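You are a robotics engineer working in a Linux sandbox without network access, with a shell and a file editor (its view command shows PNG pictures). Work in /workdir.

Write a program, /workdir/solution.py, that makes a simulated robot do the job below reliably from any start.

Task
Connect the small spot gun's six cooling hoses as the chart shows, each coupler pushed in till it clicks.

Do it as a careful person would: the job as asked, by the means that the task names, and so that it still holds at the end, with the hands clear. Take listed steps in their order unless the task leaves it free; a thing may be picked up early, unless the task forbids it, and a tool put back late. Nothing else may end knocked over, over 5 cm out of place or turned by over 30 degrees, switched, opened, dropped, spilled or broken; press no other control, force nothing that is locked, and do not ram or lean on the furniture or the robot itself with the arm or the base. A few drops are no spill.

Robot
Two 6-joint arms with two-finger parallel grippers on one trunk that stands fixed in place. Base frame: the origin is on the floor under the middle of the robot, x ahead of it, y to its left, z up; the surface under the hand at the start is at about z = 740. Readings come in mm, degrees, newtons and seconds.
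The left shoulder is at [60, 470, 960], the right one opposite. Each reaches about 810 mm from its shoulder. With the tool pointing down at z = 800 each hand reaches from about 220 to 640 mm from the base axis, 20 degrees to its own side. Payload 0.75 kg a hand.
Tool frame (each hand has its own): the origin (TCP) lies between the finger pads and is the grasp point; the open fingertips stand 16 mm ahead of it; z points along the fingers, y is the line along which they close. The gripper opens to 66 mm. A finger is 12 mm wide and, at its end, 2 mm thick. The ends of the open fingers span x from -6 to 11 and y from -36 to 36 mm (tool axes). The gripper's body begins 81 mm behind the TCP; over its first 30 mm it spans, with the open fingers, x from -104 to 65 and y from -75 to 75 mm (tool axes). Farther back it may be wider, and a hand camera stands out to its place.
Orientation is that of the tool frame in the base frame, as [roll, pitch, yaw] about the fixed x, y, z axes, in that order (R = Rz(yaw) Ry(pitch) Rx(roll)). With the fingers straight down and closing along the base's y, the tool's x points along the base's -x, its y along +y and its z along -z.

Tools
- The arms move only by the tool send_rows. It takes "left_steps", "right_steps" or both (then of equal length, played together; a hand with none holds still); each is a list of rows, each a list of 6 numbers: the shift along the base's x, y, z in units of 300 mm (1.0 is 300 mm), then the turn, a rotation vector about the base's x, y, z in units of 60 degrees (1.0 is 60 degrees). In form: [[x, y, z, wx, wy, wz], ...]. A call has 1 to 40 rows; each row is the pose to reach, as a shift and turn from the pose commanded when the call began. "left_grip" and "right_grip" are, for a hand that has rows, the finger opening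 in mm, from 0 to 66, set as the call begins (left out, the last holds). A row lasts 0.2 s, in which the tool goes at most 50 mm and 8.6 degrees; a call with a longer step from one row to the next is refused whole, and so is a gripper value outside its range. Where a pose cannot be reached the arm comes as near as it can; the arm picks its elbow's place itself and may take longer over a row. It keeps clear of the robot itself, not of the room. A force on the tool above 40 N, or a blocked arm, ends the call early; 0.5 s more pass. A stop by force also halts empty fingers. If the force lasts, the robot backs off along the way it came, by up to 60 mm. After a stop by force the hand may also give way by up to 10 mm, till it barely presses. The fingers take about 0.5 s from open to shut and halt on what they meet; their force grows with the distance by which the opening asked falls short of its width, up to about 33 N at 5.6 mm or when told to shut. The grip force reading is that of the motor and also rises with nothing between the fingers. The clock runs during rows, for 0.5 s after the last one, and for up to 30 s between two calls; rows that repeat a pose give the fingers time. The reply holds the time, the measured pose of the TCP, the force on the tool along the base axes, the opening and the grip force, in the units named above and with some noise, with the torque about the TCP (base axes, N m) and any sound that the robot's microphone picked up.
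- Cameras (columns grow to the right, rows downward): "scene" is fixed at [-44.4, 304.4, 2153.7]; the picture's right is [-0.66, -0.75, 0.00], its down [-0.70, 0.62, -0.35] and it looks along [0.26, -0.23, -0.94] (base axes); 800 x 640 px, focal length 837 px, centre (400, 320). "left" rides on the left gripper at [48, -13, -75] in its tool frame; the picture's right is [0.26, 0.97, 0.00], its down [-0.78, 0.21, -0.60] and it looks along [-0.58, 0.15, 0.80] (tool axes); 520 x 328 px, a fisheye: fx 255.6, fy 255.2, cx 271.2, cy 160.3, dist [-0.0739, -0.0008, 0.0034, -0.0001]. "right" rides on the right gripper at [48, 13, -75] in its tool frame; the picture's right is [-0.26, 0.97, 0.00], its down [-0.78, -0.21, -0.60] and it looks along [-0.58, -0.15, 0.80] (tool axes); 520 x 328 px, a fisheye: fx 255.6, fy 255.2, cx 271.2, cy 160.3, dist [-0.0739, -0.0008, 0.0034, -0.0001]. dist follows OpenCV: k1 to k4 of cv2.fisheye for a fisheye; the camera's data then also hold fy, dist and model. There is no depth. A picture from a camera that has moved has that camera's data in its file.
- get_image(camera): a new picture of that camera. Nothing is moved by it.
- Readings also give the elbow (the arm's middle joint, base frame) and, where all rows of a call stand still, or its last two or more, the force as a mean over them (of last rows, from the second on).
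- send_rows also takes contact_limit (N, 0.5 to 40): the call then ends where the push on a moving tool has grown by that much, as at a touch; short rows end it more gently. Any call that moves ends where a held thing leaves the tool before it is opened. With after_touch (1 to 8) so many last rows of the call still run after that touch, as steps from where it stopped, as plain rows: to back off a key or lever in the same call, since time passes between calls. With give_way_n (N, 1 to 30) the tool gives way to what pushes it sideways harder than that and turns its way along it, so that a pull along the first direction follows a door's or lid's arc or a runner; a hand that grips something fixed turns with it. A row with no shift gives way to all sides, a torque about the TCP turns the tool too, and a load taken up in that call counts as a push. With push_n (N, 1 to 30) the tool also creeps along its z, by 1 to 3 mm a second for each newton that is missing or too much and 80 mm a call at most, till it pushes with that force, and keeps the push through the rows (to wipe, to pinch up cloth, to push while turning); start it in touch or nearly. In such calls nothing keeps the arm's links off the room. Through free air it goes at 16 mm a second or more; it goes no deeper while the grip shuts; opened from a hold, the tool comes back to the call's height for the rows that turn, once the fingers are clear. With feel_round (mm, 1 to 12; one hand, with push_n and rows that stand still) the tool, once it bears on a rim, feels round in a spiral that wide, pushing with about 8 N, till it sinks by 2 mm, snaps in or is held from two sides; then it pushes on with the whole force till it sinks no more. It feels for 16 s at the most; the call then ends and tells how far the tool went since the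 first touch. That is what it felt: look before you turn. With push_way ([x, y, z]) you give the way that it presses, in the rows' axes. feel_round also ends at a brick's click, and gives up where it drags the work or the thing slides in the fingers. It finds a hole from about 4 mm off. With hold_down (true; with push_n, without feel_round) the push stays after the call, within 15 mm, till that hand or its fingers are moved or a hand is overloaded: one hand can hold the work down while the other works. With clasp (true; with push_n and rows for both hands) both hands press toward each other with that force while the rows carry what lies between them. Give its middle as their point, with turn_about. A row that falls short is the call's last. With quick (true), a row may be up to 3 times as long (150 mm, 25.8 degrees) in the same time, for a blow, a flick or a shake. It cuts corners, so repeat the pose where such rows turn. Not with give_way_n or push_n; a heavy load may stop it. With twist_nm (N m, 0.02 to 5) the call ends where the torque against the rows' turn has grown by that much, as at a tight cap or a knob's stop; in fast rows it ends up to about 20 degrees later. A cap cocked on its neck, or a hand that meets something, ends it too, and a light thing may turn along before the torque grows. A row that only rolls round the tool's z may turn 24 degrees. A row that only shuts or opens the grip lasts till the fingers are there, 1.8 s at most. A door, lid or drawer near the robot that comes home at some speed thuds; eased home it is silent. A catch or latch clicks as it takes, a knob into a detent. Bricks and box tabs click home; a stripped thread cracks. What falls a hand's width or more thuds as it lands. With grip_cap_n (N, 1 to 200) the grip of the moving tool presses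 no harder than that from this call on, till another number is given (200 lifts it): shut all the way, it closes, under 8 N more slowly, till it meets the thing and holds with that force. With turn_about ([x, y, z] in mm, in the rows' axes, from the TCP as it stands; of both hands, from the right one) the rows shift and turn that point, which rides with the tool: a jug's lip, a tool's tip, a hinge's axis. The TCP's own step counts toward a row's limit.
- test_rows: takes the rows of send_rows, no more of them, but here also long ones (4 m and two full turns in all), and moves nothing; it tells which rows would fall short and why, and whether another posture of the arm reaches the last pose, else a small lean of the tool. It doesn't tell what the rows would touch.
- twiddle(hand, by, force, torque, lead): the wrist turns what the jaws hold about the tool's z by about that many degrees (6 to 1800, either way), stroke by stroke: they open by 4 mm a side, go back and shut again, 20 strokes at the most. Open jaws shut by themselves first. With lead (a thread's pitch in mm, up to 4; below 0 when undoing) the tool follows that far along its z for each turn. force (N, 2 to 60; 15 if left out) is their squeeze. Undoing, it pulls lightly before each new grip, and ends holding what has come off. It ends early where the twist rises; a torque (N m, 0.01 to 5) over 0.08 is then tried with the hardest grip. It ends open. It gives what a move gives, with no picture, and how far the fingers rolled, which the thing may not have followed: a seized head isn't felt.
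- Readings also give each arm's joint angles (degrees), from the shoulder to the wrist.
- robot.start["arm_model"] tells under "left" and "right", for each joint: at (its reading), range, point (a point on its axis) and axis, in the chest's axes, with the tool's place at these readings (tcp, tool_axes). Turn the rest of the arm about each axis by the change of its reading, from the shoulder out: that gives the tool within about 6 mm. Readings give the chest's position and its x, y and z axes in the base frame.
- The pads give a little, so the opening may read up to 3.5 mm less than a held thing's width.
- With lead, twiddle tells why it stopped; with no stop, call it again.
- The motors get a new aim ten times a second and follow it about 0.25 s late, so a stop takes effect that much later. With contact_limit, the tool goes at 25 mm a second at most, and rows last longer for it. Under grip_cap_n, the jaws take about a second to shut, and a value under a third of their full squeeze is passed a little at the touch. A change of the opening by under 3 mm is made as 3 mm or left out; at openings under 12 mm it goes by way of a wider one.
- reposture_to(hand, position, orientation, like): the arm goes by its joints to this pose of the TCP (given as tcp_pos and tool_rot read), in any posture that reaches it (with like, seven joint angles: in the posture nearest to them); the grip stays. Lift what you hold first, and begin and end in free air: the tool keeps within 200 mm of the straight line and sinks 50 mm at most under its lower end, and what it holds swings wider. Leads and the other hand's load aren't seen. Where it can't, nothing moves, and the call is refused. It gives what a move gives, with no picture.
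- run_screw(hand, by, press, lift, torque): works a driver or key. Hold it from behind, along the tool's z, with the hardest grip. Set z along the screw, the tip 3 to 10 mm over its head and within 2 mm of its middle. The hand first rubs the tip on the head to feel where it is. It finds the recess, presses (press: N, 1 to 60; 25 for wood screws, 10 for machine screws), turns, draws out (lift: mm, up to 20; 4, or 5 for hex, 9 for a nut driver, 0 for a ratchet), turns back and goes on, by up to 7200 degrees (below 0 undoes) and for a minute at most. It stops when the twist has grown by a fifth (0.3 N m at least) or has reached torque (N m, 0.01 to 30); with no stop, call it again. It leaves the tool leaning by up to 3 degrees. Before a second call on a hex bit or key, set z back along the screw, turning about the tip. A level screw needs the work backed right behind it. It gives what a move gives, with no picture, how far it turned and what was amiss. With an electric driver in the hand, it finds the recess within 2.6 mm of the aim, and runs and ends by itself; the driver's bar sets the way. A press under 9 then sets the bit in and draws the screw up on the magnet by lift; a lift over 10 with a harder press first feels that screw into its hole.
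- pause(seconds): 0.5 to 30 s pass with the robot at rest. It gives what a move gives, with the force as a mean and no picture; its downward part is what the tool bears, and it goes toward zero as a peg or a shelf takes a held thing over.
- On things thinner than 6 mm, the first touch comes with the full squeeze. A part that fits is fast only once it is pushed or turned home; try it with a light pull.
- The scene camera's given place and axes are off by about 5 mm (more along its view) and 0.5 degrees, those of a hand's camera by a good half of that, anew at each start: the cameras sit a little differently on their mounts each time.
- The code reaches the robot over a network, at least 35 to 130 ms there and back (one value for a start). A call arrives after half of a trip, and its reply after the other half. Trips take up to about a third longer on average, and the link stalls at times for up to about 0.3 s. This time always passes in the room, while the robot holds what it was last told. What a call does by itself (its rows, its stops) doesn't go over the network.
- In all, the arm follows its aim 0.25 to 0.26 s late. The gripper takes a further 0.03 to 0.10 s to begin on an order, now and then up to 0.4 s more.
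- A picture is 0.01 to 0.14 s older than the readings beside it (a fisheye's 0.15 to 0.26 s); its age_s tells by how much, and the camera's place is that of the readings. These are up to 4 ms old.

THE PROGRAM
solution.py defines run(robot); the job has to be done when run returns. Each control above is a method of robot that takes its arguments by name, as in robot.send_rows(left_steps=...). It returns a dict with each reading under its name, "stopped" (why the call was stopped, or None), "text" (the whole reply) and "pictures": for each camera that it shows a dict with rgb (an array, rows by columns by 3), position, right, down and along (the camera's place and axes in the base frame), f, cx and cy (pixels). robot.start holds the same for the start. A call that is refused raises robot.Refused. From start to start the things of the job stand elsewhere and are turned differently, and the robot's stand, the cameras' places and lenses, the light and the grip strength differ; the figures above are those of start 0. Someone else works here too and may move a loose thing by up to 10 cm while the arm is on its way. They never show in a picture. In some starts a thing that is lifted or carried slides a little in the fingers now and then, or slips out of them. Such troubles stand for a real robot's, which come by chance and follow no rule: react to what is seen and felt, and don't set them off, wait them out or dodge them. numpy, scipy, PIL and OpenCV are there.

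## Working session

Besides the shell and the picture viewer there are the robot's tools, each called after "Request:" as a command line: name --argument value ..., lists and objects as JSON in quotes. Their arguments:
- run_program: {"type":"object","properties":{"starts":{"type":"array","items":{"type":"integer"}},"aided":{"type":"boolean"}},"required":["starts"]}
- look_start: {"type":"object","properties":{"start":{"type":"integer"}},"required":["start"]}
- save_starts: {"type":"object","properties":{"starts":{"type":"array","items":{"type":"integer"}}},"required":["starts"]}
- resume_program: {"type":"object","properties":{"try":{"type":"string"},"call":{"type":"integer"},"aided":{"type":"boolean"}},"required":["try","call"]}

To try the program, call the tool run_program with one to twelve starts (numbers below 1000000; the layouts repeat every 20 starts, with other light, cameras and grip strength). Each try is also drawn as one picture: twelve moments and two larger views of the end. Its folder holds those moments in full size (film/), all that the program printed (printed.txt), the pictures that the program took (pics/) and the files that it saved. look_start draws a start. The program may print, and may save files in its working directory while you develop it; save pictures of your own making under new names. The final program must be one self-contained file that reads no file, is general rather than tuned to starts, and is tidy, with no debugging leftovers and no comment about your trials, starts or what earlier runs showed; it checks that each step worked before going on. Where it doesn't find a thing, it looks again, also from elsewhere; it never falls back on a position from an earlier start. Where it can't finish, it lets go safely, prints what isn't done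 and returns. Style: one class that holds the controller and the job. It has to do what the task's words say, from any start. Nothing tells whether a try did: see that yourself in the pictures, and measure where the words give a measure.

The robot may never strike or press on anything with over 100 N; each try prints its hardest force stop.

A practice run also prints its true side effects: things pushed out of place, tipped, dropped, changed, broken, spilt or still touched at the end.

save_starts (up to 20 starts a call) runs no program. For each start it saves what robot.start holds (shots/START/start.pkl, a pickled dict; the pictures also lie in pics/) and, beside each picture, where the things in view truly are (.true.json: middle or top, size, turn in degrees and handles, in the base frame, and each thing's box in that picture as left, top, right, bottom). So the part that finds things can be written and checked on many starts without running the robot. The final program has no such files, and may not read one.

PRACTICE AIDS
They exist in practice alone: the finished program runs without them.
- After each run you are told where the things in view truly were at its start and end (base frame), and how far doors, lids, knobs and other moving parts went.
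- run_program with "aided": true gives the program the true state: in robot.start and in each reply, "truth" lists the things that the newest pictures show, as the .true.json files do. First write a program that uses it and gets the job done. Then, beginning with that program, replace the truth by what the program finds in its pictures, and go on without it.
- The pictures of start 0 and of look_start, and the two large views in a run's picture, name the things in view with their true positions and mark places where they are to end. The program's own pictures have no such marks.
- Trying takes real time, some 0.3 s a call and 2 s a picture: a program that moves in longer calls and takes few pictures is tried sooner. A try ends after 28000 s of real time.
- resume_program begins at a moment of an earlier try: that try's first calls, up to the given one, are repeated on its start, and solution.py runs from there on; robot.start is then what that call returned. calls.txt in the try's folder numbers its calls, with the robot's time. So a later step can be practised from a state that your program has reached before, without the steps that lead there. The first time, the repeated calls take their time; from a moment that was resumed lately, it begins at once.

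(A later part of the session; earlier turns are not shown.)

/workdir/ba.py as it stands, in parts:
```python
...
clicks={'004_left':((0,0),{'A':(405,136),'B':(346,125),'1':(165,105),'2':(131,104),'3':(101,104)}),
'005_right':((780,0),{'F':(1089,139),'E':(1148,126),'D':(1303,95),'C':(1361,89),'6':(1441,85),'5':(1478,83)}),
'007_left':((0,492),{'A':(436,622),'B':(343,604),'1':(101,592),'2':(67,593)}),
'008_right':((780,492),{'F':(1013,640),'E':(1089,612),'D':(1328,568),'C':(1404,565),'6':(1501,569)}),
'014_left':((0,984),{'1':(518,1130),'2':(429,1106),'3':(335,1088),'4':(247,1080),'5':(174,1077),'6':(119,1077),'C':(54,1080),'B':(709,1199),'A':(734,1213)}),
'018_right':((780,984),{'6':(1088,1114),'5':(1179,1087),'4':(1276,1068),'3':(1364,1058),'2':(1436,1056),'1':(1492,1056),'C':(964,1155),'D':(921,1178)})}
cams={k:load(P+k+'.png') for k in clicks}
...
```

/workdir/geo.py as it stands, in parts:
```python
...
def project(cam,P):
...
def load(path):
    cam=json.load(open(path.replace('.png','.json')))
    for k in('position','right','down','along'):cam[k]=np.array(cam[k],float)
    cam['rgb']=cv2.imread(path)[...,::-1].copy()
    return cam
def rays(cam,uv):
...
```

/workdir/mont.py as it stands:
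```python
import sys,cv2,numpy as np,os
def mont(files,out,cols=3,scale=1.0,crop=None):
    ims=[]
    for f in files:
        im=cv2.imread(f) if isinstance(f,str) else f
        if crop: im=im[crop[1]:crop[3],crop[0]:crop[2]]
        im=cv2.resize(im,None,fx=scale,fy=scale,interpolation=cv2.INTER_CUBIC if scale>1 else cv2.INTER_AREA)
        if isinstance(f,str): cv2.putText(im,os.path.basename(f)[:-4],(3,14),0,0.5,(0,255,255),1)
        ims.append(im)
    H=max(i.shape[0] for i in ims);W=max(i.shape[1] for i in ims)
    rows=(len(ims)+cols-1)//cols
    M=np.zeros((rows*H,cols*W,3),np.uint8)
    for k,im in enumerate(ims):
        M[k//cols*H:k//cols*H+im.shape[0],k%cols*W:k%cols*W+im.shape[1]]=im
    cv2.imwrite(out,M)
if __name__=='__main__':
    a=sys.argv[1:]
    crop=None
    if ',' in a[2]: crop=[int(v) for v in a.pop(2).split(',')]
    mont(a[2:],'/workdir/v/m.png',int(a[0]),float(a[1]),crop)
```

```bash
cd /workdir; cat >> ba.py <<'E'
from scipy import ndimage as ndi
def up(im,s): return cv2.resize(im,None,fx=s,fy=s,interpolation=cv2.INTER_CUBIC)
obs=[]
S=4
Y0=dict(zip(names,[262,226,96,60,24,-12,-48,-84,-152,-188,-290,-326]))
vis=[]
for k,(o,d) in clicks.items():
    cam=cams[k];im=up(cam['rgb'],S).astype(float);out=up(cam['rgb'],S)
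    yel=cv2.GaussianBlur(im[...,0]+im[...,1]-2*im[...,2],(0,0),1.5)
    for n,uv in d.items():
        u,v=((np.array(uv)-o+.5)/1.5*S-.5).round().astype(int)
        w=yel[v-60:v+60,u-60:u+60]
        lo=w[57:64,57:64].mean();hi=np.percentile(w[25:95,25:95],70)
        lab,_=ndi.label(w<(lo+hi)/2);m=lab==lab[60,60]
        if lab[60,60]==0 or m[0].any() or m[-1].any() or m[:,0].any() or m[:,-1].any(): print('bad',k,n);continue
        cy,cx=ndi.center_of_mass(m);p=np.array([u-60+cx,v-60+cy])
        cv2.circle(out,tuple(p.round().astype(int)),3,(0,255,0),-1)
        obs.append((k,n,-1,(p+.5)/S-.5))
        cs=max(cv2.findContours(m.astype(np.uint8),0,1)[0],key=len)[:,0]+[u-60,v-60]
        obs.append((k,n,-2,(cs+.5)/S-.5))
    s=im.sum(2)+30
    for col,sc in(('b',(im[...,2]-np.maximum(im[...,0],im[...,1]))/s),('r',(im[...,0]-2*im[...,1]+im[...,2]*.5)/s)):
        sc=cv2.GaussianBlur(sc,(0,0),2)
        lab,nn=ndi.label(sc>(0.13 if col=='b' else .2))
        for i,sl in enumerate(ndi.find_objects(lab)):
            m=(lab==i+1)
            if not 1500<m.sum()<40000:continue
            h=cv2.convexHull(np.argwhere(m)[:,::-1].astype(np.int32))
            q=cv2.approxPolyN(h,4)
            q=q.reshape(-1,2).astype(float)
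            if cv2.contourArea(h)<0.95*cv2.contourArea(q.astype(np.float32)):continue
            # assign to the socket above it in the picture
            c=q.mean(0);best=None
            r=rays(cam,(c+.5)/S-.5);X=cam['position']+r*(492-cam['position'][0])/r[0]
            for n,uv in d.items():
                r=rays(cam,(np.array(uv)-o+.5)/1.5-.5);B=cam['position']+r*(485-cam['position'][0])/r[0]
                if abs(X[1]-B[1])<10 and 15<X[2]-B[2]<40:best=n
            if best is None:continue
            r=rays(cam,(q+.5)/S-.5);Q=cam['position']+r*((492-cam['position'][0])/r[:,:1])
            print(k,best,np.ptp(Q,axis=0))
            if np.ptp(Q,axis=0)[2]<18 or np.ptp(Q,axis=0)[1]<21:continue
            for a,b in zip(q,Q-X):
                obs.append((k,best,int(b[1]>0)*2+int(b[2]>0),(a+.5)/S-.5))
            cv2.polylines(out,[q.round().astype(np.int32)],True,(0,255,0),1)
    vis.append(out[:750,:,::-1].copy())
from mont import mont
mont(vis,'v/m.png',2,0.45)
import pickle;pickle.dump(obs,open('obs.pkl','wb'))
E
python3 ba.py | tail -n +13
```

```text
bad 004_left 2
bad 004_left 3
004_left 1 [ 0.   11.05 19.23]
004_left A [ 0.   24.74 21.96]
004_left B [ 0.    8.78 19.23]
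bad 005_right 5
005_right E [ 0.   13.85 22.23]
005_right F [ 0.   26.45 22.91]
bad 007_left 1
bad 007_left 2
007_left 1 [ 0.   21.24 14.33]
007_left A [ 0.   24.56 20.94]
007_left B [ 0.   22.83 19.47]
bad 008_right 6
008_right E [ 0.   28.33 21.15]
008_right 6 [ 0.   24.19 20.82]
008_right D [ 0.   26.74 14.74]
008_right F [ 0.   25.78 17.69]
bad 014_left C
bad 014_left B
bad 014_left A
014_left C [ 0.   26.65 18.76]
014_left 3 [ 0.   20.89 20.32]
014_left 2 [ 0.   23.46 20.28]
014_left 1 [ 0.   18.77 19.97]
014_left 6 [ 0.   20.61 17.17]
014_left 5 [ 0.   21.39 17.81]
bad 018_right D
018_right 1 [ 0.  25.2 20.9]
018_right 2 [ 0.   25.51 21.07]
018_right 3 [ 0.   24.89 18.59]
018_right C [ 0.   11.67 16.24]
018_right 4 [ 0.   26.69 21.49]
018_right 5 [ 0.   24.8  21.45]
018_right 6 [ 0.   26.13 21.44]
018_right D [ 0.   27.08 21.48]
```

View /workdir/v/m.png

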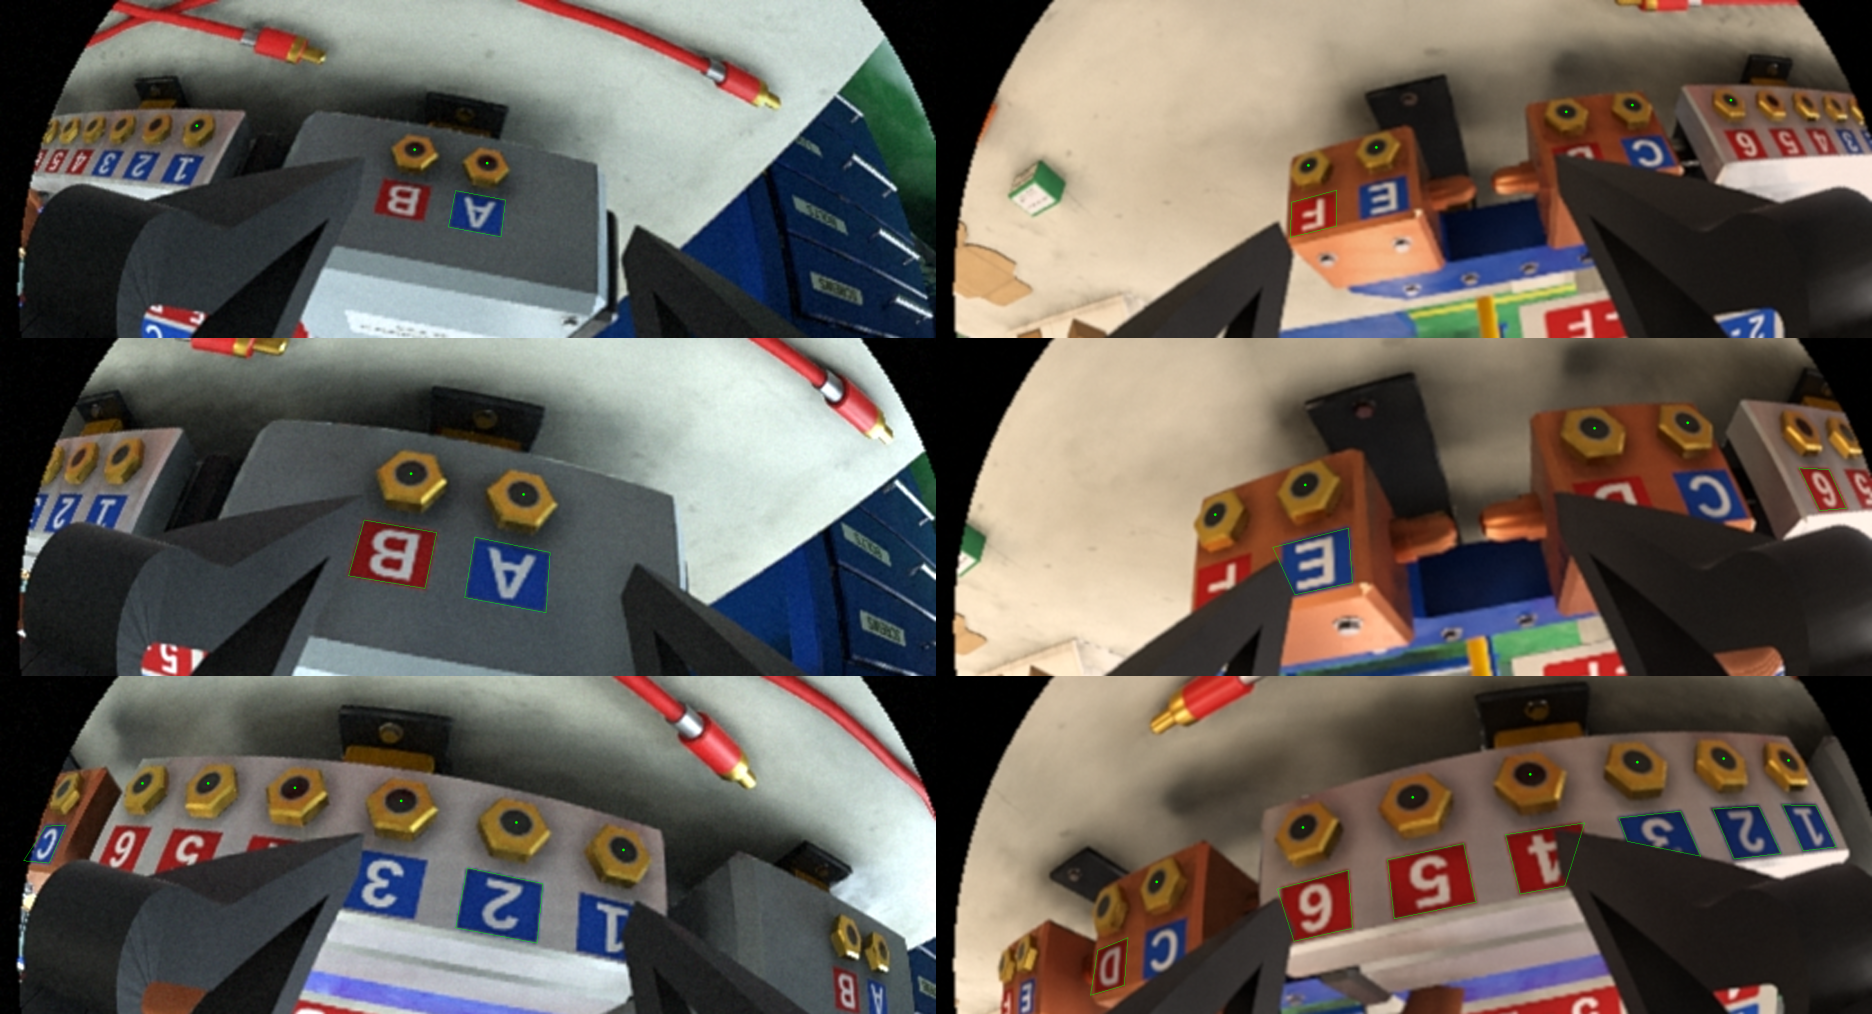

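```bash
cd /workdir; cat > ba2.py <<'E'
from geo import *
from scipy.optimize import least_squares
from scipy.spatial.transform import Rotation as Rot
import pickle
np.set_printoptions(precision=2,suppress=True,linewidth=200)
obs=pickle.load(open('obs.pkl','rb'))
bad={('008_right','E'),('014_left','C'),('018_right','4'),('018_right','3')}
obs=[o for o in obs if not(o[2]>=0 and o[:2] in bad)]
ks=sorted({o[0] for o in obs});P='runs/002_start0/pics/'
cams={k:load(P+k+'.png') for k in ks}
names='AB123456CDEF'
def moved(c,v):
    R=Rot.from_rotvec(v[3:],degrees=True);d=dict(c)
    d['position']=c['position']+v[:3]
    for a in('right','down','along'):d[a]=R.apply(c[a])
    return d
def model(x):
    yB,yC,yE,xB,xC,xE,zB,zC,zE,dep,w,z0,z1,rb,sp=x[:15]
    S={}
    for i in range(6):S['123456'[i]]=np.array([485,96-36*i,796.])
    S['B']=np.array([485+xB,yB,796+zB]);S['A']=S['B']+[0,sp,0]
    S['C']=np.array([485+xC,yC,796+zC]);S['D']=S['C']-[0,sp,0]
    S['E']=np.array([485+xE,yE,796+zE]);S['F']=S['E']-[0,sp,0]
    return S,dep,w,z0,z1,rb
def res(x):
    S,dep,w,z0,z1,rb=model(x);r=[]
    cs={k:moved(cams[k],x[15+6*i:21+6*i]) for i,k in enumerate(ks)}
    for k,n,j,uv in obs:
        c=cs[k]
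        if j==-2:
            d=rays(c,uv[::8]);X=c['position']+d*((S[n][0]-c['position'][0])/d[:,:1])
            r+=list((np.linalg.norm(X-S[n],axis=1)-rb)*.2);continue
        X=S[n]+(0 if j<0 else np.array([dep,w*(1 if j>=2 else -1),z1 if j%2 else z0]))
        r+=list((project(c,X)-uv)*(2 if j<0 else 1))
    r+=list(x[15:]*np.tile([.02]*3+[.03]*3,len(ks)))
    r+=list(x[3:9]*W)
    return np.array(r)
for W in(0.01,10):
    x=np.r_[226,-152,-290,[0]*6,8,12,16,36,5,36,np.zeros(6*len(ks))]
    o=least_squares(res,x,loss='soft_l1',f_scale=.5)
    print(o.x[:15],np.median(abs(o.fun)),o.cost);print(ks);print(o.x[15:].reshape(-1,6))
E
python3 ba2.py
```

```text
[ 225.74 -148.83 -277.15   -0.25   -0.14    2.4     0.88    0.15   -2.07    7.37   11.8    15.4    34.82    4.86   35.53] 0.04270875539259303 14.18931902943618
['004_left', '005_right', '007_left', '008_right', '014_left', '018_right']
[[ 0.82  6.86 -2.83  0.52 -0.2  -2.84]
 [ 7.72  9.09 -7.17 -1.72 -1.71  0.36]
 [-2.4   5.34 -1.44  0.43 -0.07 -3.35]
 [ 7.99 10.8  -3.95 -1.22 -0.72  0.93]
 [-6.06  2.26 -5.28  1.02 -2.05 -1.8 ]
 [ 3.07 11.76 -3.73 -1.59 -2.83 -0.63]]
[ 225.02 -148.9  -277.8     0.      0.     -0.      0.      0.     -0.      7.52   11.82   15.32   34.79    4.88   35.64] 0.04337027338106836 14.32363536804318
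['004_left', '005_right', '007_left', '008_right', '014_left', '018_right']
[[ 0.77  5.11 -3.16  0.55 -0.13 -2.5 ]
 [ 6.02 10.46 -5.39 -2.09 -1.65 -0.05]
 [-2.64  4.69 -2.54  0.43 -0.26 -3.35]
 [ 6.41 11.64 -2.57 -1.67 -0.7   0.44]
 [-5.82  2.25 -4.93  1.02 -1.87 -1.8 ]
 [ 3.47 11.71 -3.27 -1.58 -2.57 -0.61]]
```

```bash
cd /workdir; cat > dev.py <<'E'
import numpy as np, time, os, pickle
from scipy.spatial.transform import Rotation as Rot
np.set_printoptions(precision=1,suppress=True,linewidth=200)
def tool(yaw,tilt,roll=0):
    return (Rot.from_euler('z',yaw,degrees=True)*Rot.from_euler('x',roll,degrees=True)*Rot.from_euler('y',-tilt,degrees=True)*Rot.from_euler('xyz',[180,0,180],degrees=True))
class C:
    def __init__(s,robot):
        s.r=robot; s.last=robot.start; s.log=[]
        s.cmd={h:(np.array(robot.start[h+'_tcp_pos']),Rot.from_euler('xyz',robot.start[h+'_tool_rot'],degrees=True)) for h in('left','right')}
    def move(s,goals,grip={},step=35,hold=2,quiet=False,**kw):
        n=1
        for h,(p,R) in goals.items():
            p0,R0=s.cmd[h]
            n=max(n,int(np.ceil(np.linalg.norm(np.array(p)-p0)/step)),int(np.ceil(np.degrees((R*R0.inv()).magnitude())/7)))
        a={}
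        for h,(p,R) in goals.items():
            p0,R0=s.cmd[h]
            d=np.r_[(np.array(p)-p0)/300,(R*R0.inv()).as_rotvec(degrees=True)/60]
            a[h+'_steps']=[(d*min(1,(i+1)/n)).tolist() for i in range(n+hold)]
            if h in grip:a[h+'_grip']=grip[h]
            s.cmd[h]=(np.array(p,float),R)
        t=time.time()
        s.last=r=s.r.send_rows(**a,**kw)
        s.log.append((dict(s.cmd),list(goals),{k:v for k,v in r.items() if k!='pictures'}))
        if quiet:return r
        print('t',r['t'],r['stopped'],[l for l in r['text'].split('\n') if not l.startswith(('left','right','chest','t:'))])
        for h in goals:
            Rr=Rot.from_euler('xyz',r[h+'_tool_rot'],degrees=True)
            print(' ',h,s.cmd[h][0],'err',np.array(r[h+'_tcp_pos'])-s.cmd[h][0],(Rr*s.cmd[h][1].inv()).as_rotvec(degrees=True),r[h+'_ft_force'],r[h+'_width'],r[h+'_finger_force'])
        return r
    def pic(s,c):
        return s.r.get_image(camera=c)['pictures'][c]
    def save(s): pickle.dump((s.r.start['arm_model'],s.log),open('log.pkl','wb'))
E
cat > solution.py <<'E'
import sys;sys.path.insert(0,'/workdir')
from dev import *
def run(robot):
    c=C(robot)
    c.move({'left':([400,300,950],tool(0,0)),'right':([400,-300,950],tool(0,0))})
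    # couplers from close by
    c.move({'left':([345,320,800],tool(45,15)),'right':([356,-358,800],tool(-45,15))})
    c.pic('left');c.pic('right')
    c.move({'left':([345,330,800],tool(90,25)),'right':([356,-368,800],tool(-90,25))})
    c.pic('left');c.pic('right')
    c.move({'left':([345,320,800],tool(0,0)),'right':([356,-358,800],tool(0,0))})
    c.pic('left');c.pic('right')
    c.move({'left':([300,300,900],tool(0,0)),'right':([300,-300,900],tool(0,0))})
    # the left gripper seen by the right camera
    c.move({'left':([340,60,860],tool(0,0)),'right':([340,-130,860],tool(70,45))})
    c.pic('right');c.pic('left')
    c.move({'left':([340,60,860],tool(0,0))},grip={'left':17})
    c.pic('right');c.pic('left')
    c.move({'left':([340,60,860],tool(0,0))},grip={'left':0})
    c.pic('right');c.pic('left')
    c.move({'left':([340,60,860],tool(-90,0))},grip={'left':17})
    c.pic('right')
    c.move({'left':([340,60,860],tool(-90,0))},grip={'left':66})
    c.pic('right')
    c.move({'left':([400,200,850],tool(0,30)),'right':([400,-200,850],tool(0,30))})
    rng=np.random.default_rng(0)
    for i in range(70):
        g={}
        for h,y in(('left',200),('right',-200)):
            a=1 if i<25 else .25
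            p,R=(np.array([400,y,850]),tool(0,30)) if i<26 else c.cmd[h]
            g[h]=(p+rng.normal(0,15*a,3)*[.7,1,.7],Rot.from_rotvec(rng.normal(0,4*a,3),degrees=True)*R)
        c.move(g,quiet=True,hold=1)
    c.save()
E
```

```text
(no output)
```

Request:
run_program --starts '[0]'

```text
start 0: the program ran to its end; ended at 103 s after 95 calls; force stops 0; side effects: none; picture: runs/003_start0/film.png
truly, at the start (base frame, mm): blue cooling hose middle [222.0, -67.0, 745.0]; blue hose coupler middle [222.0, 183.0, 748.0], turned 0.0 degrees; blue hose coupler middle [221.0, -317.0, 748.0], turned 0.0 degrees; blue cooling hose middle [270.0, 31.0, 745.0]; blue hose coupler middle [269.0, 281.0, 748.0], turned 0.0 degrees; blue hose coupler middle [271.0, -220.0, 748.0], turned 0.0 degrees; blue cooling hose middle [326.0, -33.0, 745.0]; blue hose coupler middle [322.0, 217.0, 748.0], turned 1.0 degrees; blue hose coupler middle [330.0, -283.0, 748.0], turned 1.0 degrees; red cooling hose middle [348.0, 70.0, 745.0]; red hose coupler middle [349.0, 320.0, 748.0], turned 0.0 degrees; red hose coupler middle [348.0, -180.0, 748.0], turned 0.0 degrees; red cooling hose middle [399.0, -112.0, 747.0]; red hose coupler middle [468.0, 127.0, 749.0], turned -110.0 degrees; red hose coupler middle [356.0, -358.0, 748.0], turned -7.0 degrees; red cooling hose middle [429.0, 132.0, 745.0]
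truly, at the end (base frame, mm): blue cooling hose middle [222.0, -67.0, 745.0]; blue hose coupler middle [222.0, 183.0, 748.0], turned 0.0 degrees; blue hose coupler middle [221.0, -317.0, 748.0], turned 0.0 degrees; blue cooling hose middle [270.0, 31.0, 745.0]; blue hose coupler middle [269.0, 281.0, 748.0], turned 0.0 degrees; blue hose coupler middle [271.0, -220.0, 748.0], turned 0.0 degrees; blue cooling hose middle [326.0, -33.0, 745.0]; blue hose coupler middle [322.0, 217.0, 748.0], turned 1.0 degrees; blue hose coupler middle [330.0, -283.0, 748.0], turned 1.0 degrees; red cooling hose middle [348.0, 70.0, 745.0]; red hose coupler middle [349.0, 320.0, 748.0], turned 0.0 degrees; red hose coupler middle [348.0, -180.0, 748.0], turned 0.0 degrees; red cooling hose middle [399.0, -112.0, 747.0]; red hose coupler middle [468.0, 127.0, 749.0], turned -110.0 degrees; red hose coupler middle [356.0, -358.0, 748.0], turned -7.0 degrees; red cooling hose middle [429.0, 132.0, 745.0]
t 2.4 None []
  left [400. 300. 950.] err [-2.1  0.2  4.7] [-0.8 -0.6 -0.1] [0.1, -1.6, 5.4] 65.9 0.0
  right [ 400. -300.  950.] err [ 1.9  0.7 -4.7] [ 0.2  1.1 -0.1] [12.8, 6.9, 0.4] 65.9 0.0
t 4.8 None []
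  left [345. 320. 800.] err [-1.3  2.5  5.5] [-0.3 -1.   0.1] [2.2, -0.9, 6.3] 65.9 0.0
  right [ 356. -358.  800.] err [ 1.6 -1.7  9.2] [ 0.1 -1.   0. ] [1.9, -0.1, 5.2] 65.9 0.1
t 7.3 None []
  left [345. 330. 800.] err [-4.6  2.3  3.8] [ 0.7 -0.4 -0.7] [-8.5, 6.8, 2.7] 65.9 0.1
  right [ 356. -368.  800.] err [-3.3 -2.   8.7] [-1.  -0.5  0.9] [-8.6, -5.7, 3.1] 65.9 0.1
t 11.2 None []
  left [345. 320. 800.] err [-8.5  4.5 -4.6] [ 0.   1.1 -0.3] [-3.4, 0.7, -7.7] 65.9 0.0
  right [ 356. -358.  800.] err [-7.9 -1.9  1.5] [0.2 0.6 0.1] [-3.8, -0.6, -6.4] 65.9 0.1
t 13.1 None []
  left [300. 300. 900.] err [-4.6  3.4 -4.9] [ 0.3  1.2 -0. ] [1.7, 0.4, -9.3] 65.9 0.1
  right [ 300. -300.  900.] err [-4.  -4.1 -0.3] [ 0.1  1.  -0.1] [1.8, 0.2, -7.3] 65.9 0.0
t 16.5 None []
  left [340.  60. 860.] err [-1.5  3.3  2. ] [-0.4 -0.2 -0.1] [-8.5, 14.1, -1.0] 65.9 0.1
  right [ 340. -130.  860.] err [-3.4 -3.1  5.8] [0.4 0.8 0.9] [-7.2, -4.5, 4.9] 65.9 0.1
t 18.2 None []
  left [340.  60. 860.] err [-1.6  3.1  1.7] [-0.   0.  -0.1] [-7.2, 12.0, -0.4] 17.2 0.1
t 19.5 None []
  left [340.  60. 860.] err [-1.5  2.9  1.8] [-0.  -0.1 -0.2] [-6.7, 10.1, 1.1] 0.0 24.4
t 24.1 None []
  left [340.  60. 860.] err [-3.5  3.   1.2] [0.2 1.3 0.2] [-3.3, 6.2, 2.7] 17.0 0.1
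t 26.3 None []
  left [340.  60. 860.] err [-3.5  2.9  1. ] [0.1 1.3 0.2] [0.8, -2.3, 1.7] 65.7 0.0
t 28.5 None []
  left [400. 200. 850.] err [-38.7 -76.4  -6.9] [ 13.8  15.7 -50.9] [9.8, -12.4, -4.0] 65.7 0.1
  right [ 400. -200.  850.] err [-37.8  40.2   2.6] [ 6.4 -7.2 42.7] [7.5, 4.9, -6.0] 65.9 0.0
```

```bash
cd /workdir/runs/003_start0; python3 -c "
import pickle
m,log=pickle.load(open('log.pkl','rb'))
for i in (10,11): print(log[i][2]['text'][:1500]); print()
" | grep -v -E "chest|elbow|torque"; ls pics/*.png | tr '\n' ' '; cd pics; python3 /workdir/mont.py 3 1.25 $(ls *.png | tail -n +4 | head -6)  $(ls *.png | tail -n +10 | grep right) $(ls *.png | tail -n +10 | grep left|tail -1)
```

```text
t: 28.5
left_tcp_pos: [361.3, 123.6, 843.1]
left_tool_rot: [174.6, 10.4, 126.7]
left_ft_force: [9.8, -12.4, -4.0]
left_width: 65.7
left_finger_force: 0.1
left_joint angles: [51.1, 23.9, 0.0, 100.9, -7.1, 44.8, 2.8]
right_tcp_pos: [362.2, -159.8, 852.6]
right_tool_rot: [175.9, 38.8, -139.5]
right_ft_force: [7.5, 4.9, -6.0]
right_width: 65.9
right_finger_force: 0.0
right_joint angles: [45.2, 11.7, 0.0, 129.4, 91.5, 1.1, -87.9]
right hand out of reach, approached as far as the arm can: row 6 (row 6: the arm can't take that pose from this posture; short by 3.0 mm and 2.0 degrees)
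left joints allow a turn about the tool's z of: [170.0, -170.0]
right joints allow a turn about the tool's z of: [280.0, -190.0]

t: 29.5
left_tcp_pos: [364.5, 123.4, 847.9]
left_tool_rot: [172.7, 11.5, 128.0]
left_ft_force: [7.2, -7.1, -5.7]
left_width: 65.7
left_finger_force: 0.1
left_joint angles: [51.8, 23.4, 0.0, 101.1, -10.3, 44.5, 7.2]
right_tcp_pos: [362.1, -159.9, 852.5]
right_tool_rot: [176.0, 38.8, -139.3]
right_ft_force: [4.5, 3.8, -4.2]
right_width: 65.9
right_finger_force: 0.0
right_joint angles: [45.2, 11.7, 0.0, 129.4, 90.5, 1.1, -87.0]
right hand out of reach, approached as far as the arm can: row 1 (row 1: the arm can't take that pose from this posture; short by 19.0 mm and 5.0 degrees)
left joints allow a turn about the tool's z of: [180.0, -160.0]
right joints allow a turn about the tool's z of: [310.0, -200.0]

pics/000_left.png pics/000_right.png pics/000_scene.png pics/003_left.png pics/004_right.png pics/007_left.png pics/008_right.png pics/010_left.png pics/011_right.png pics/015_right.png pics/016_left.png pics/019_right.png pics/020_left.png pics/022_right.png pics/023_left.png pics/026_right.png pics/028_right.png 
```

View /workdir/v/m.png

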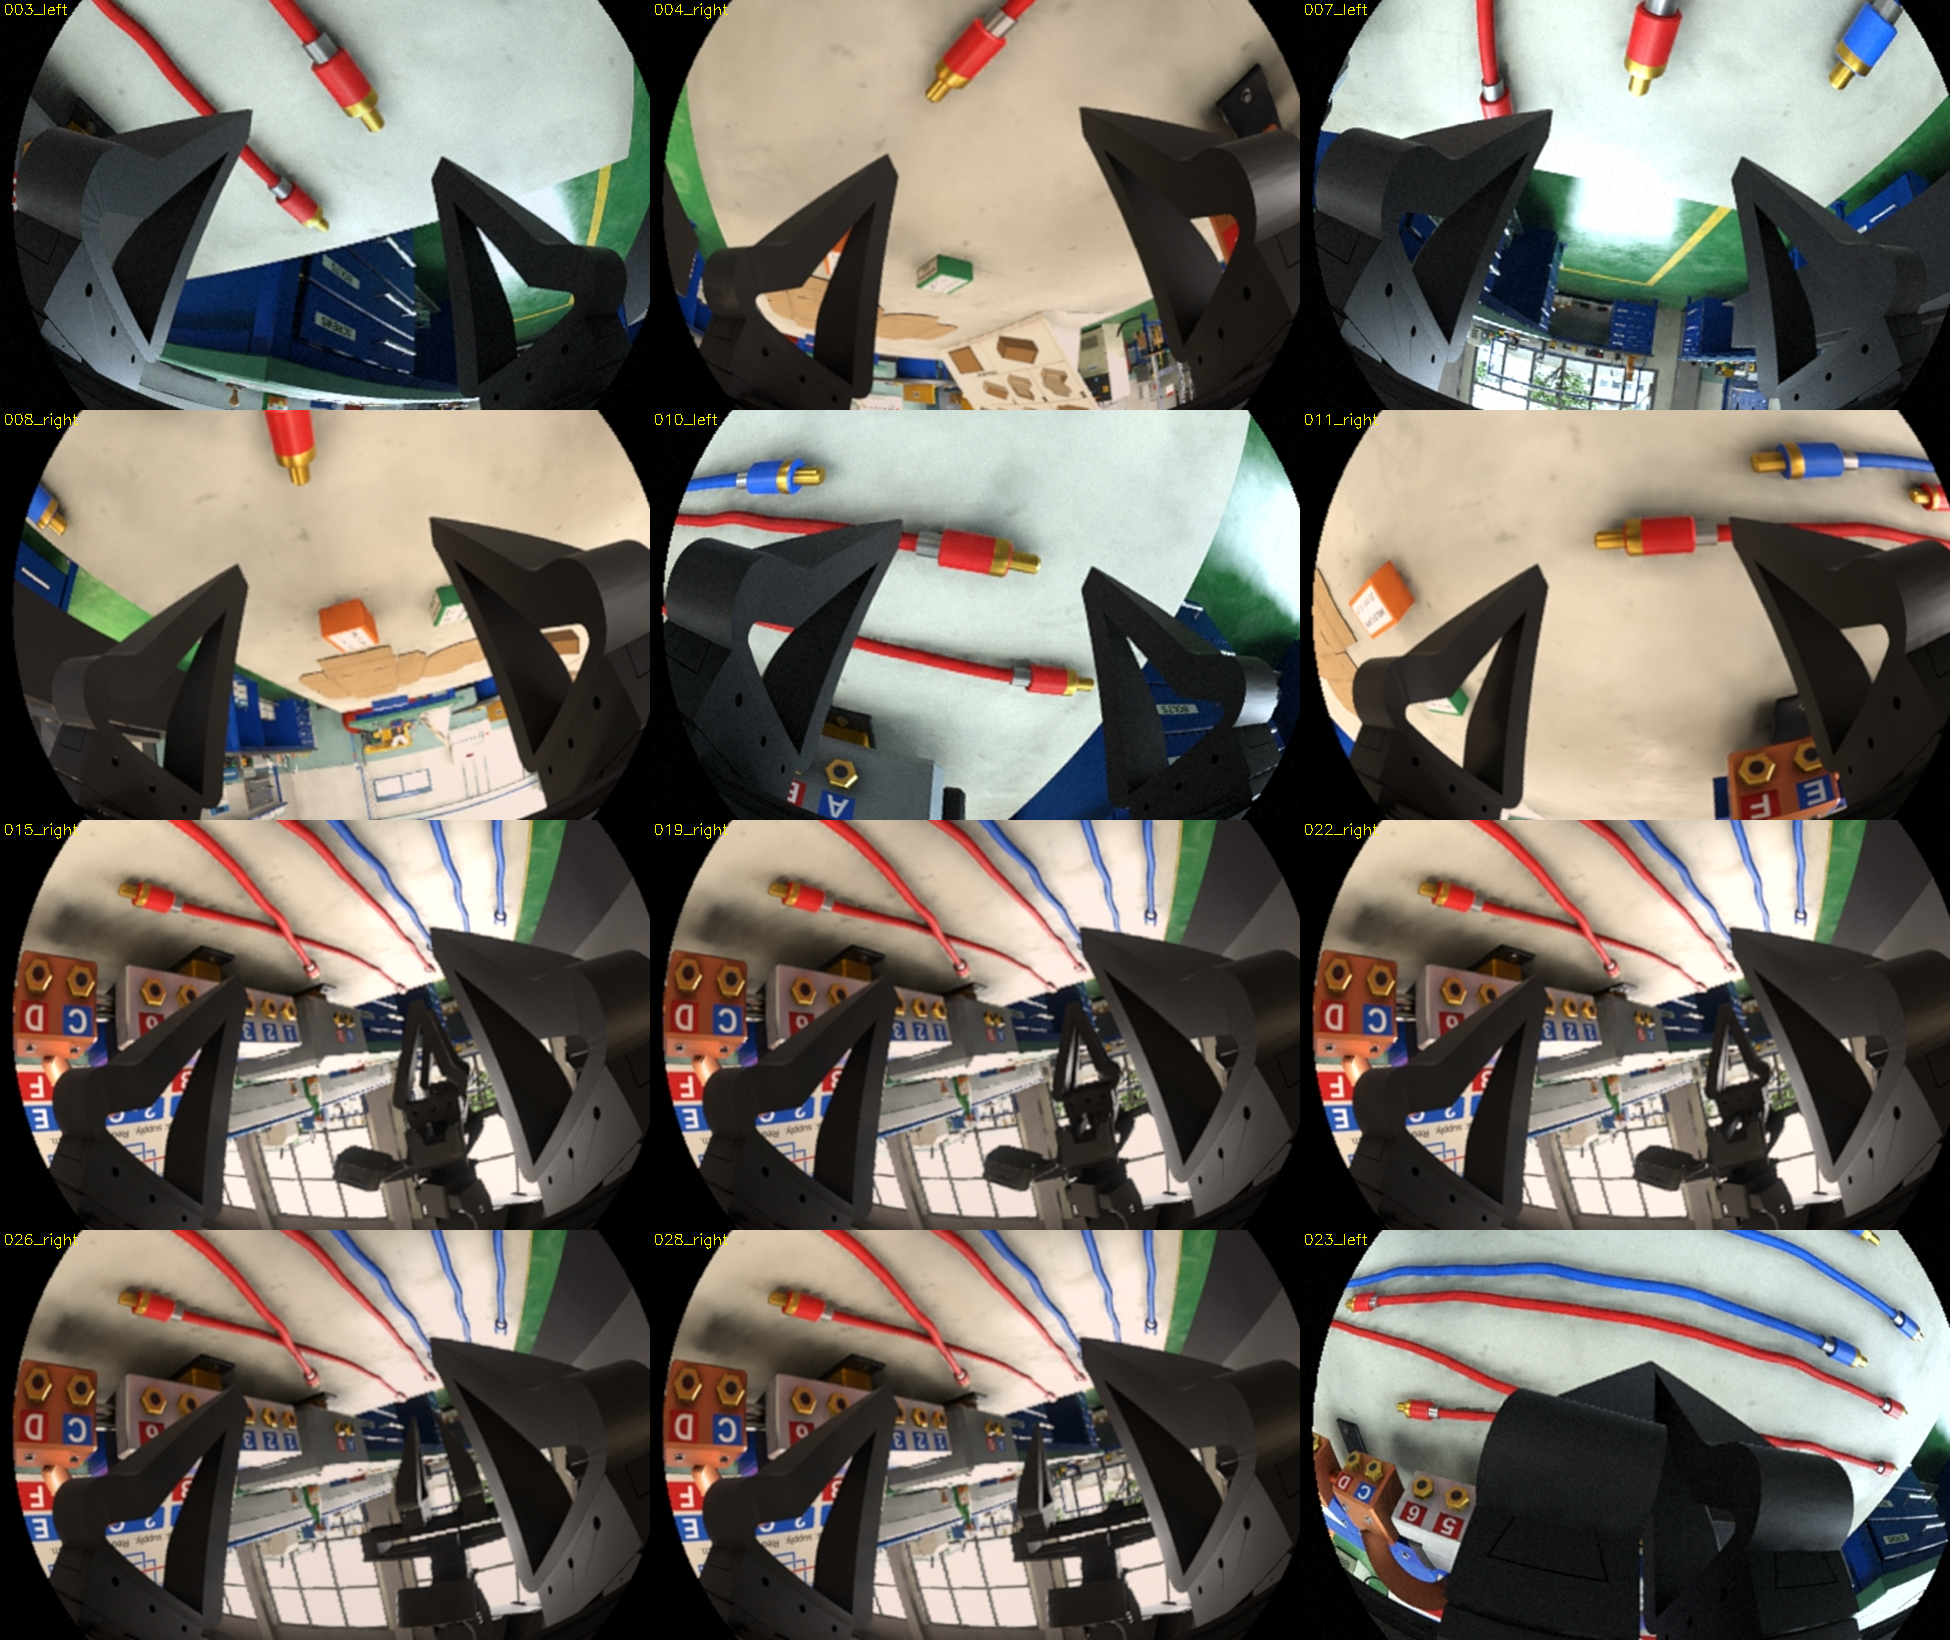

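```bash
cd /workdir/runs/003_start0/pics; python3 -c "
import cv2,numpy as np
a=cv2.resize(cv2.imread('020_left.png'),None,fx=2,fy=2,interpolation=cv2.INTER_CUBIC)
a=(255*(a/255)**.6).astype(np.uint8)
b=cv2.resize(cv2.imread('010_left.png')[66:148,200:330],None,fx=8,fy=8,interpolation=cv2.INTER_CUBIC)
c=cv2.resize(cv2.imread('022_right.png')[120:328,240:440],None,fx=3.15,fy=3.15,interpolation=cv2.INTER_CUBIC)
c=(255*(c/255)**.6).astype(np.uint8)
d=cv2.resize(cv2.imread('011_right.png')[10:130,220:480],None,fx=4,fy=4,interpolation=cv2.INTER_CUBIC)
import sys;sys.path.insert(0,'/workdir')
from mont import mont
mont([a,b,c,d],'/workdir/v/m.png',2,.9)
"
```

```text
(no output)
```

View /workdir/v/m.png

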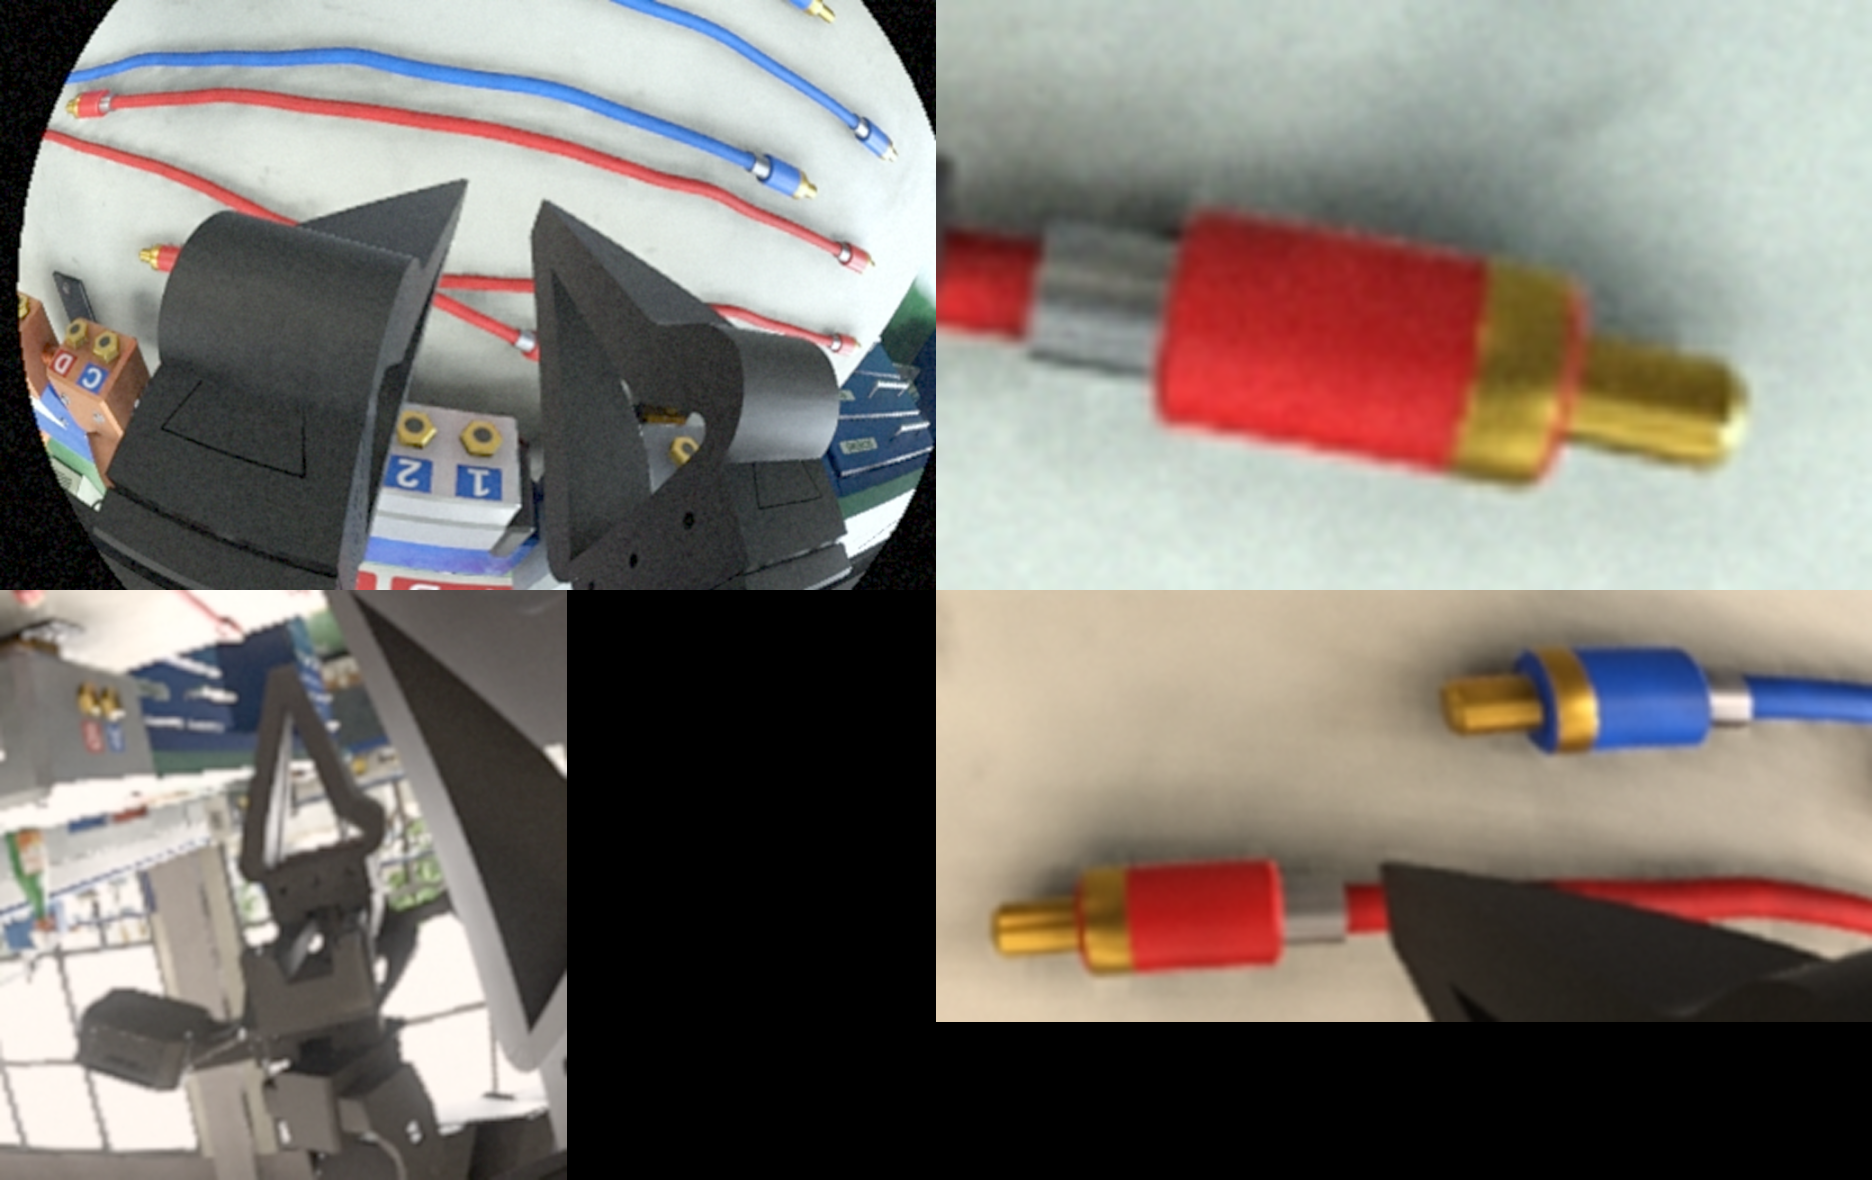

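```bash
cd /workdir; cat > kin.py <<'E'
import numpy as np
from scipy.spatial.transform import Rotation as Rot
def rot(axis,deg): return Rot.from_rotvec(np.asarray(axis,float)*np.radians(deg)).as_matrix()
X,Y,Z=np.eye(3)
class Arm:
    def __init__(s,start,h):
        m=start['arm_model'][h];keep=[0,1,3,4,5,6]
        o=np.array(start['chest position'])
        s.q0=np.array(m['at'])[keep];s.lim=np.array(m['range'])[keep]
        s.pt=np.array(m['point'])[keep]+o;s.ax=np.array(m['axis'])[keep];s.ax/=np.linalg.norm(s.ax,axis=1)[:,None]
        s.p0=np.array(m['tcp'])+o;s.R0=Rot.from_matrix(np.array(m['tool_axes']).T).as_matrix()
    def fk(s,q,jac=False):
        R=np.eye(3);t=np.zeros(3);A=[];P=[]
        for a,p,d in zip(s.ax,s.pt,q-s.q0):
            A.append(R@a);P.append(R@p+t)
            Q=rot(a,d);t=t+R@(p-Q@p);R=R@Q
        p=R@s.p0+t;R=R@s.R0
        if not jac:return p,R
        A=np.array(A);return p,R,np.vstack([np.cross(A,p-np.array(P)).T*np.pi/180,A.T])
    def ik(s,p,R,q):
        q=q.copy()
        for _ in range(20):
            p1,R1,J=s.fk(q,True)
            e=np.r_[p-p1,Rot.from_matrix(R@R1.T).as_rotvec(degrees=True)]
            d=np.linalg.solve(J,e);q+=d*min(1,20/max(abs(d).max(),1e-9))
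            if abs(d).max()<1e-4:break
        return q
E
cat > solution.py <<'E'
import sys;sys.path.insert(0,'/workdir')
from dev import *
def run(robot):
    c=C(robot)
    c.move({'left':([400,300,950],tool(0,0)),'right':([400,-300,950],tool(0,0))})
    c.move({'left':([420,100,850],tool(0,25)),'right':([420,-250,850],tool(0,25))})
    rng=np.random.default_rng(0)
    for i in range(70):
        g={}
        for h,y in(('left',100),('right',-250)):
            a=1 if i<25 else .2
            p,R=(np.array([410,y,850]),tool(0,25)) if i<26 else c.cmd[h]
            g[h]=(p+rng.normal(0,15*a,3)*[.7,1,.7],Rot.from_rotvec(rng.normal(0,4*a,3),degrees=True)*R)
        c.move(g,quiet=True,hold=1 if i%10 else 10)
    c.save()
E
```

```text
(no output)
```

Request:
run_program --starts '[1]'

```text
start 1: the program ran to its end; ended at 92 s after 72 calls; force stops 0; side effects: none; picture: runs/004_start1/film.png
truly, at the start (base frame, mm): blue cooling hose middle [221.0, -20.0, 745.0]; blue hose coupler middle [229.0, 230.0, 748.0], turned -2.0 degrees; blue hose coupler middle [213.0, -270.0, 748.0], turned -2.0 degrees; blue cooling hose middle [287.0, 53.0, 745.0]; blue hose coupler middle [293.0, 303.0, 748.0], turned -1.0 degrees; blue hose coupler middle [282.0, -197.0, 748.0], turned -1.0 degrees; blue cooling hose middle [302.0, -81.0, 745.0]; blue hose coupler middle [316.0, 168.0, 748.0], turned -3.0 degrees; blue hose coupler middle [288.0, -331.0, 748.0], turned -3.0 degrees; red cooling hose middle [356.0, 68.0, 745.0]; red hose coupler middle [356.0, 318.0, 748.0], turned 0.0 degrees; red hose coupler middle [356.0, -182.0, 748.0], turned 0.0 degrees; red cooling hose middle [398.0, -69.0, 745.0]; red hose coupler middle [388.0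, 180.0, 748.0], turned 3.0 degrees; red hose coupler middle [408.0, -319.0, 748.0], turned 3.0 degrees; red cooling hose middle [469.0, 143.0, 745.0]
truly, at the end (base frame, mm): blue cooling hose middle [221.0, -20.0, 745.0]; blue hose coupler middle [229.0, 230.0, 748.0], turned -2.0 degrees; blue hose coupler middle [213.0, -270.0, 748.0], turned -2.0 degrees; blue cooling hose middle [287.0, 53.0, 745.0]; blue hose coupler middle [293.0, 303.0, 748.0], turned -1.0 degrees; blue hose coupler middle [282.0, -197.0, 748.0], turned -1.0 degrees; blue cooling hose middle [302.0, -81.0, 745.0]; blue hose coupler middle [316.0, 168.0, 748.0], turned -3.0 degrees; blue hose coupler middle [288.0, -331.0, 748.0], turned -3.0 degrees; red cooling hose middle [356.0, 68.0, 745.0]; red hose coupler middle [356.0, 318.0, 748.0], turned 0.0 degrees; red hose coupler middle [356.0, -182.0, 748.0], turned 0.0 degrees; red cooling hose middle [398.0, -69.0, 745.0]; red hose coupler middle [388.0, 180.0, 748.0], turned 3.0 degrees; red hose coupler middle [408.0, -319.0, 748.0], turned 3.0 degrees; red cooling hose middle [469.0, 143.0, 745.0]
t 2.4 None []
  left [400. 300. 950.] err [ 0.3 -0.3  1.8] [-0.1  0.2 -0.2] [6.6, -4.2, 3.8] 66.0 0.0
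  right [ 400. -300.  950.] err [ 0.8 -2.9 -5.6] [ 0.   1.  -0.1] [12.8, 7.8, 0.6] 66.0 0.1
t 4.7 None []
  left [420. 100. 850.] err [-1.5  6.6 -0.8] [ 0.3 -0.  -0.3] [-7.4, 11.9, 2.4] 66.0 0.0
  right [ 420. -250.  850.] err [ 0.4 -1.7  9.5] [ 0.9 -0.4  0.2] [2.1, 2.5, 6.7] 66.0 0.1
```

```bash
cd /workdir; cat > fr.py <<'E'
import pickle,sys
from kin import *
import matplotlib;matplotlib.use('Agg');import matplotlib.pyplot as plt
np.set_printoptions(precision=2,suppress=True,linewidth=200)
m,log=pickle.load(open(sys.argv[1],'rb'))
st={'arm_model':m,'chest position':[0,0,960]}
fig,ax=plt.subplots(4,6,figsize=(19,11))
for k,h in enumerate(('left','right')):
    A=Arm(st,h);Qc=[];Qm=[];E=[];Qr=[]
    for cmd,hs,r in log[1:]:
        q=np.array(r[h+'_joint angles'])[[0,1,3,4,5,6]]
        p=np.array(r[h+'_tcp_pos']);R=Rot.from_euler('xyz',r[h+'_tool_rot'],degrees=True).as_matrix()
        E.append(A.fk(q)[0]-p);Qr.append(q)
        Qm.append(A.ik(p,R,q));Qc.append(A.ik(cmd[h][0],cmd[h][1].as_matrix(),q))
    Qc,Qm,Qr=map(np.array,(Qc,Qm,Qr));print(np.mean(E,0),np.std(E,0),(Qm-Qr).mean(0),(Qm-Qr).std(0))
    for j in range(6):
        ax[2*k,j].plot(np.diff(Qm[:,j]),(Qc-Qm)[1:,j],'.');ax[2*k,j].set_xlim(-3,3);ax[2*k,j].grid()
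        ax[2*k+1,j].plot(Qc[26:,j],'.-');ax[2*k+1,j].plot(Qm[26:,j],'.-')
plt.tight_layout();plt.savefig('v/m.png',dpi=90)
E
python3 fr.py runs/004_start1/log.pkl
```

```text
Traceback (most recent call last):
  File "/workdir/fr.py", line 3, in <module>
    import matplotlib;matplotlib.use('Agg');import matplotlib.pyplot as plt
    ^^^^^^^^^^^^^^^^^
ModuleNotFoundError: No module named 'matplotlib'
```

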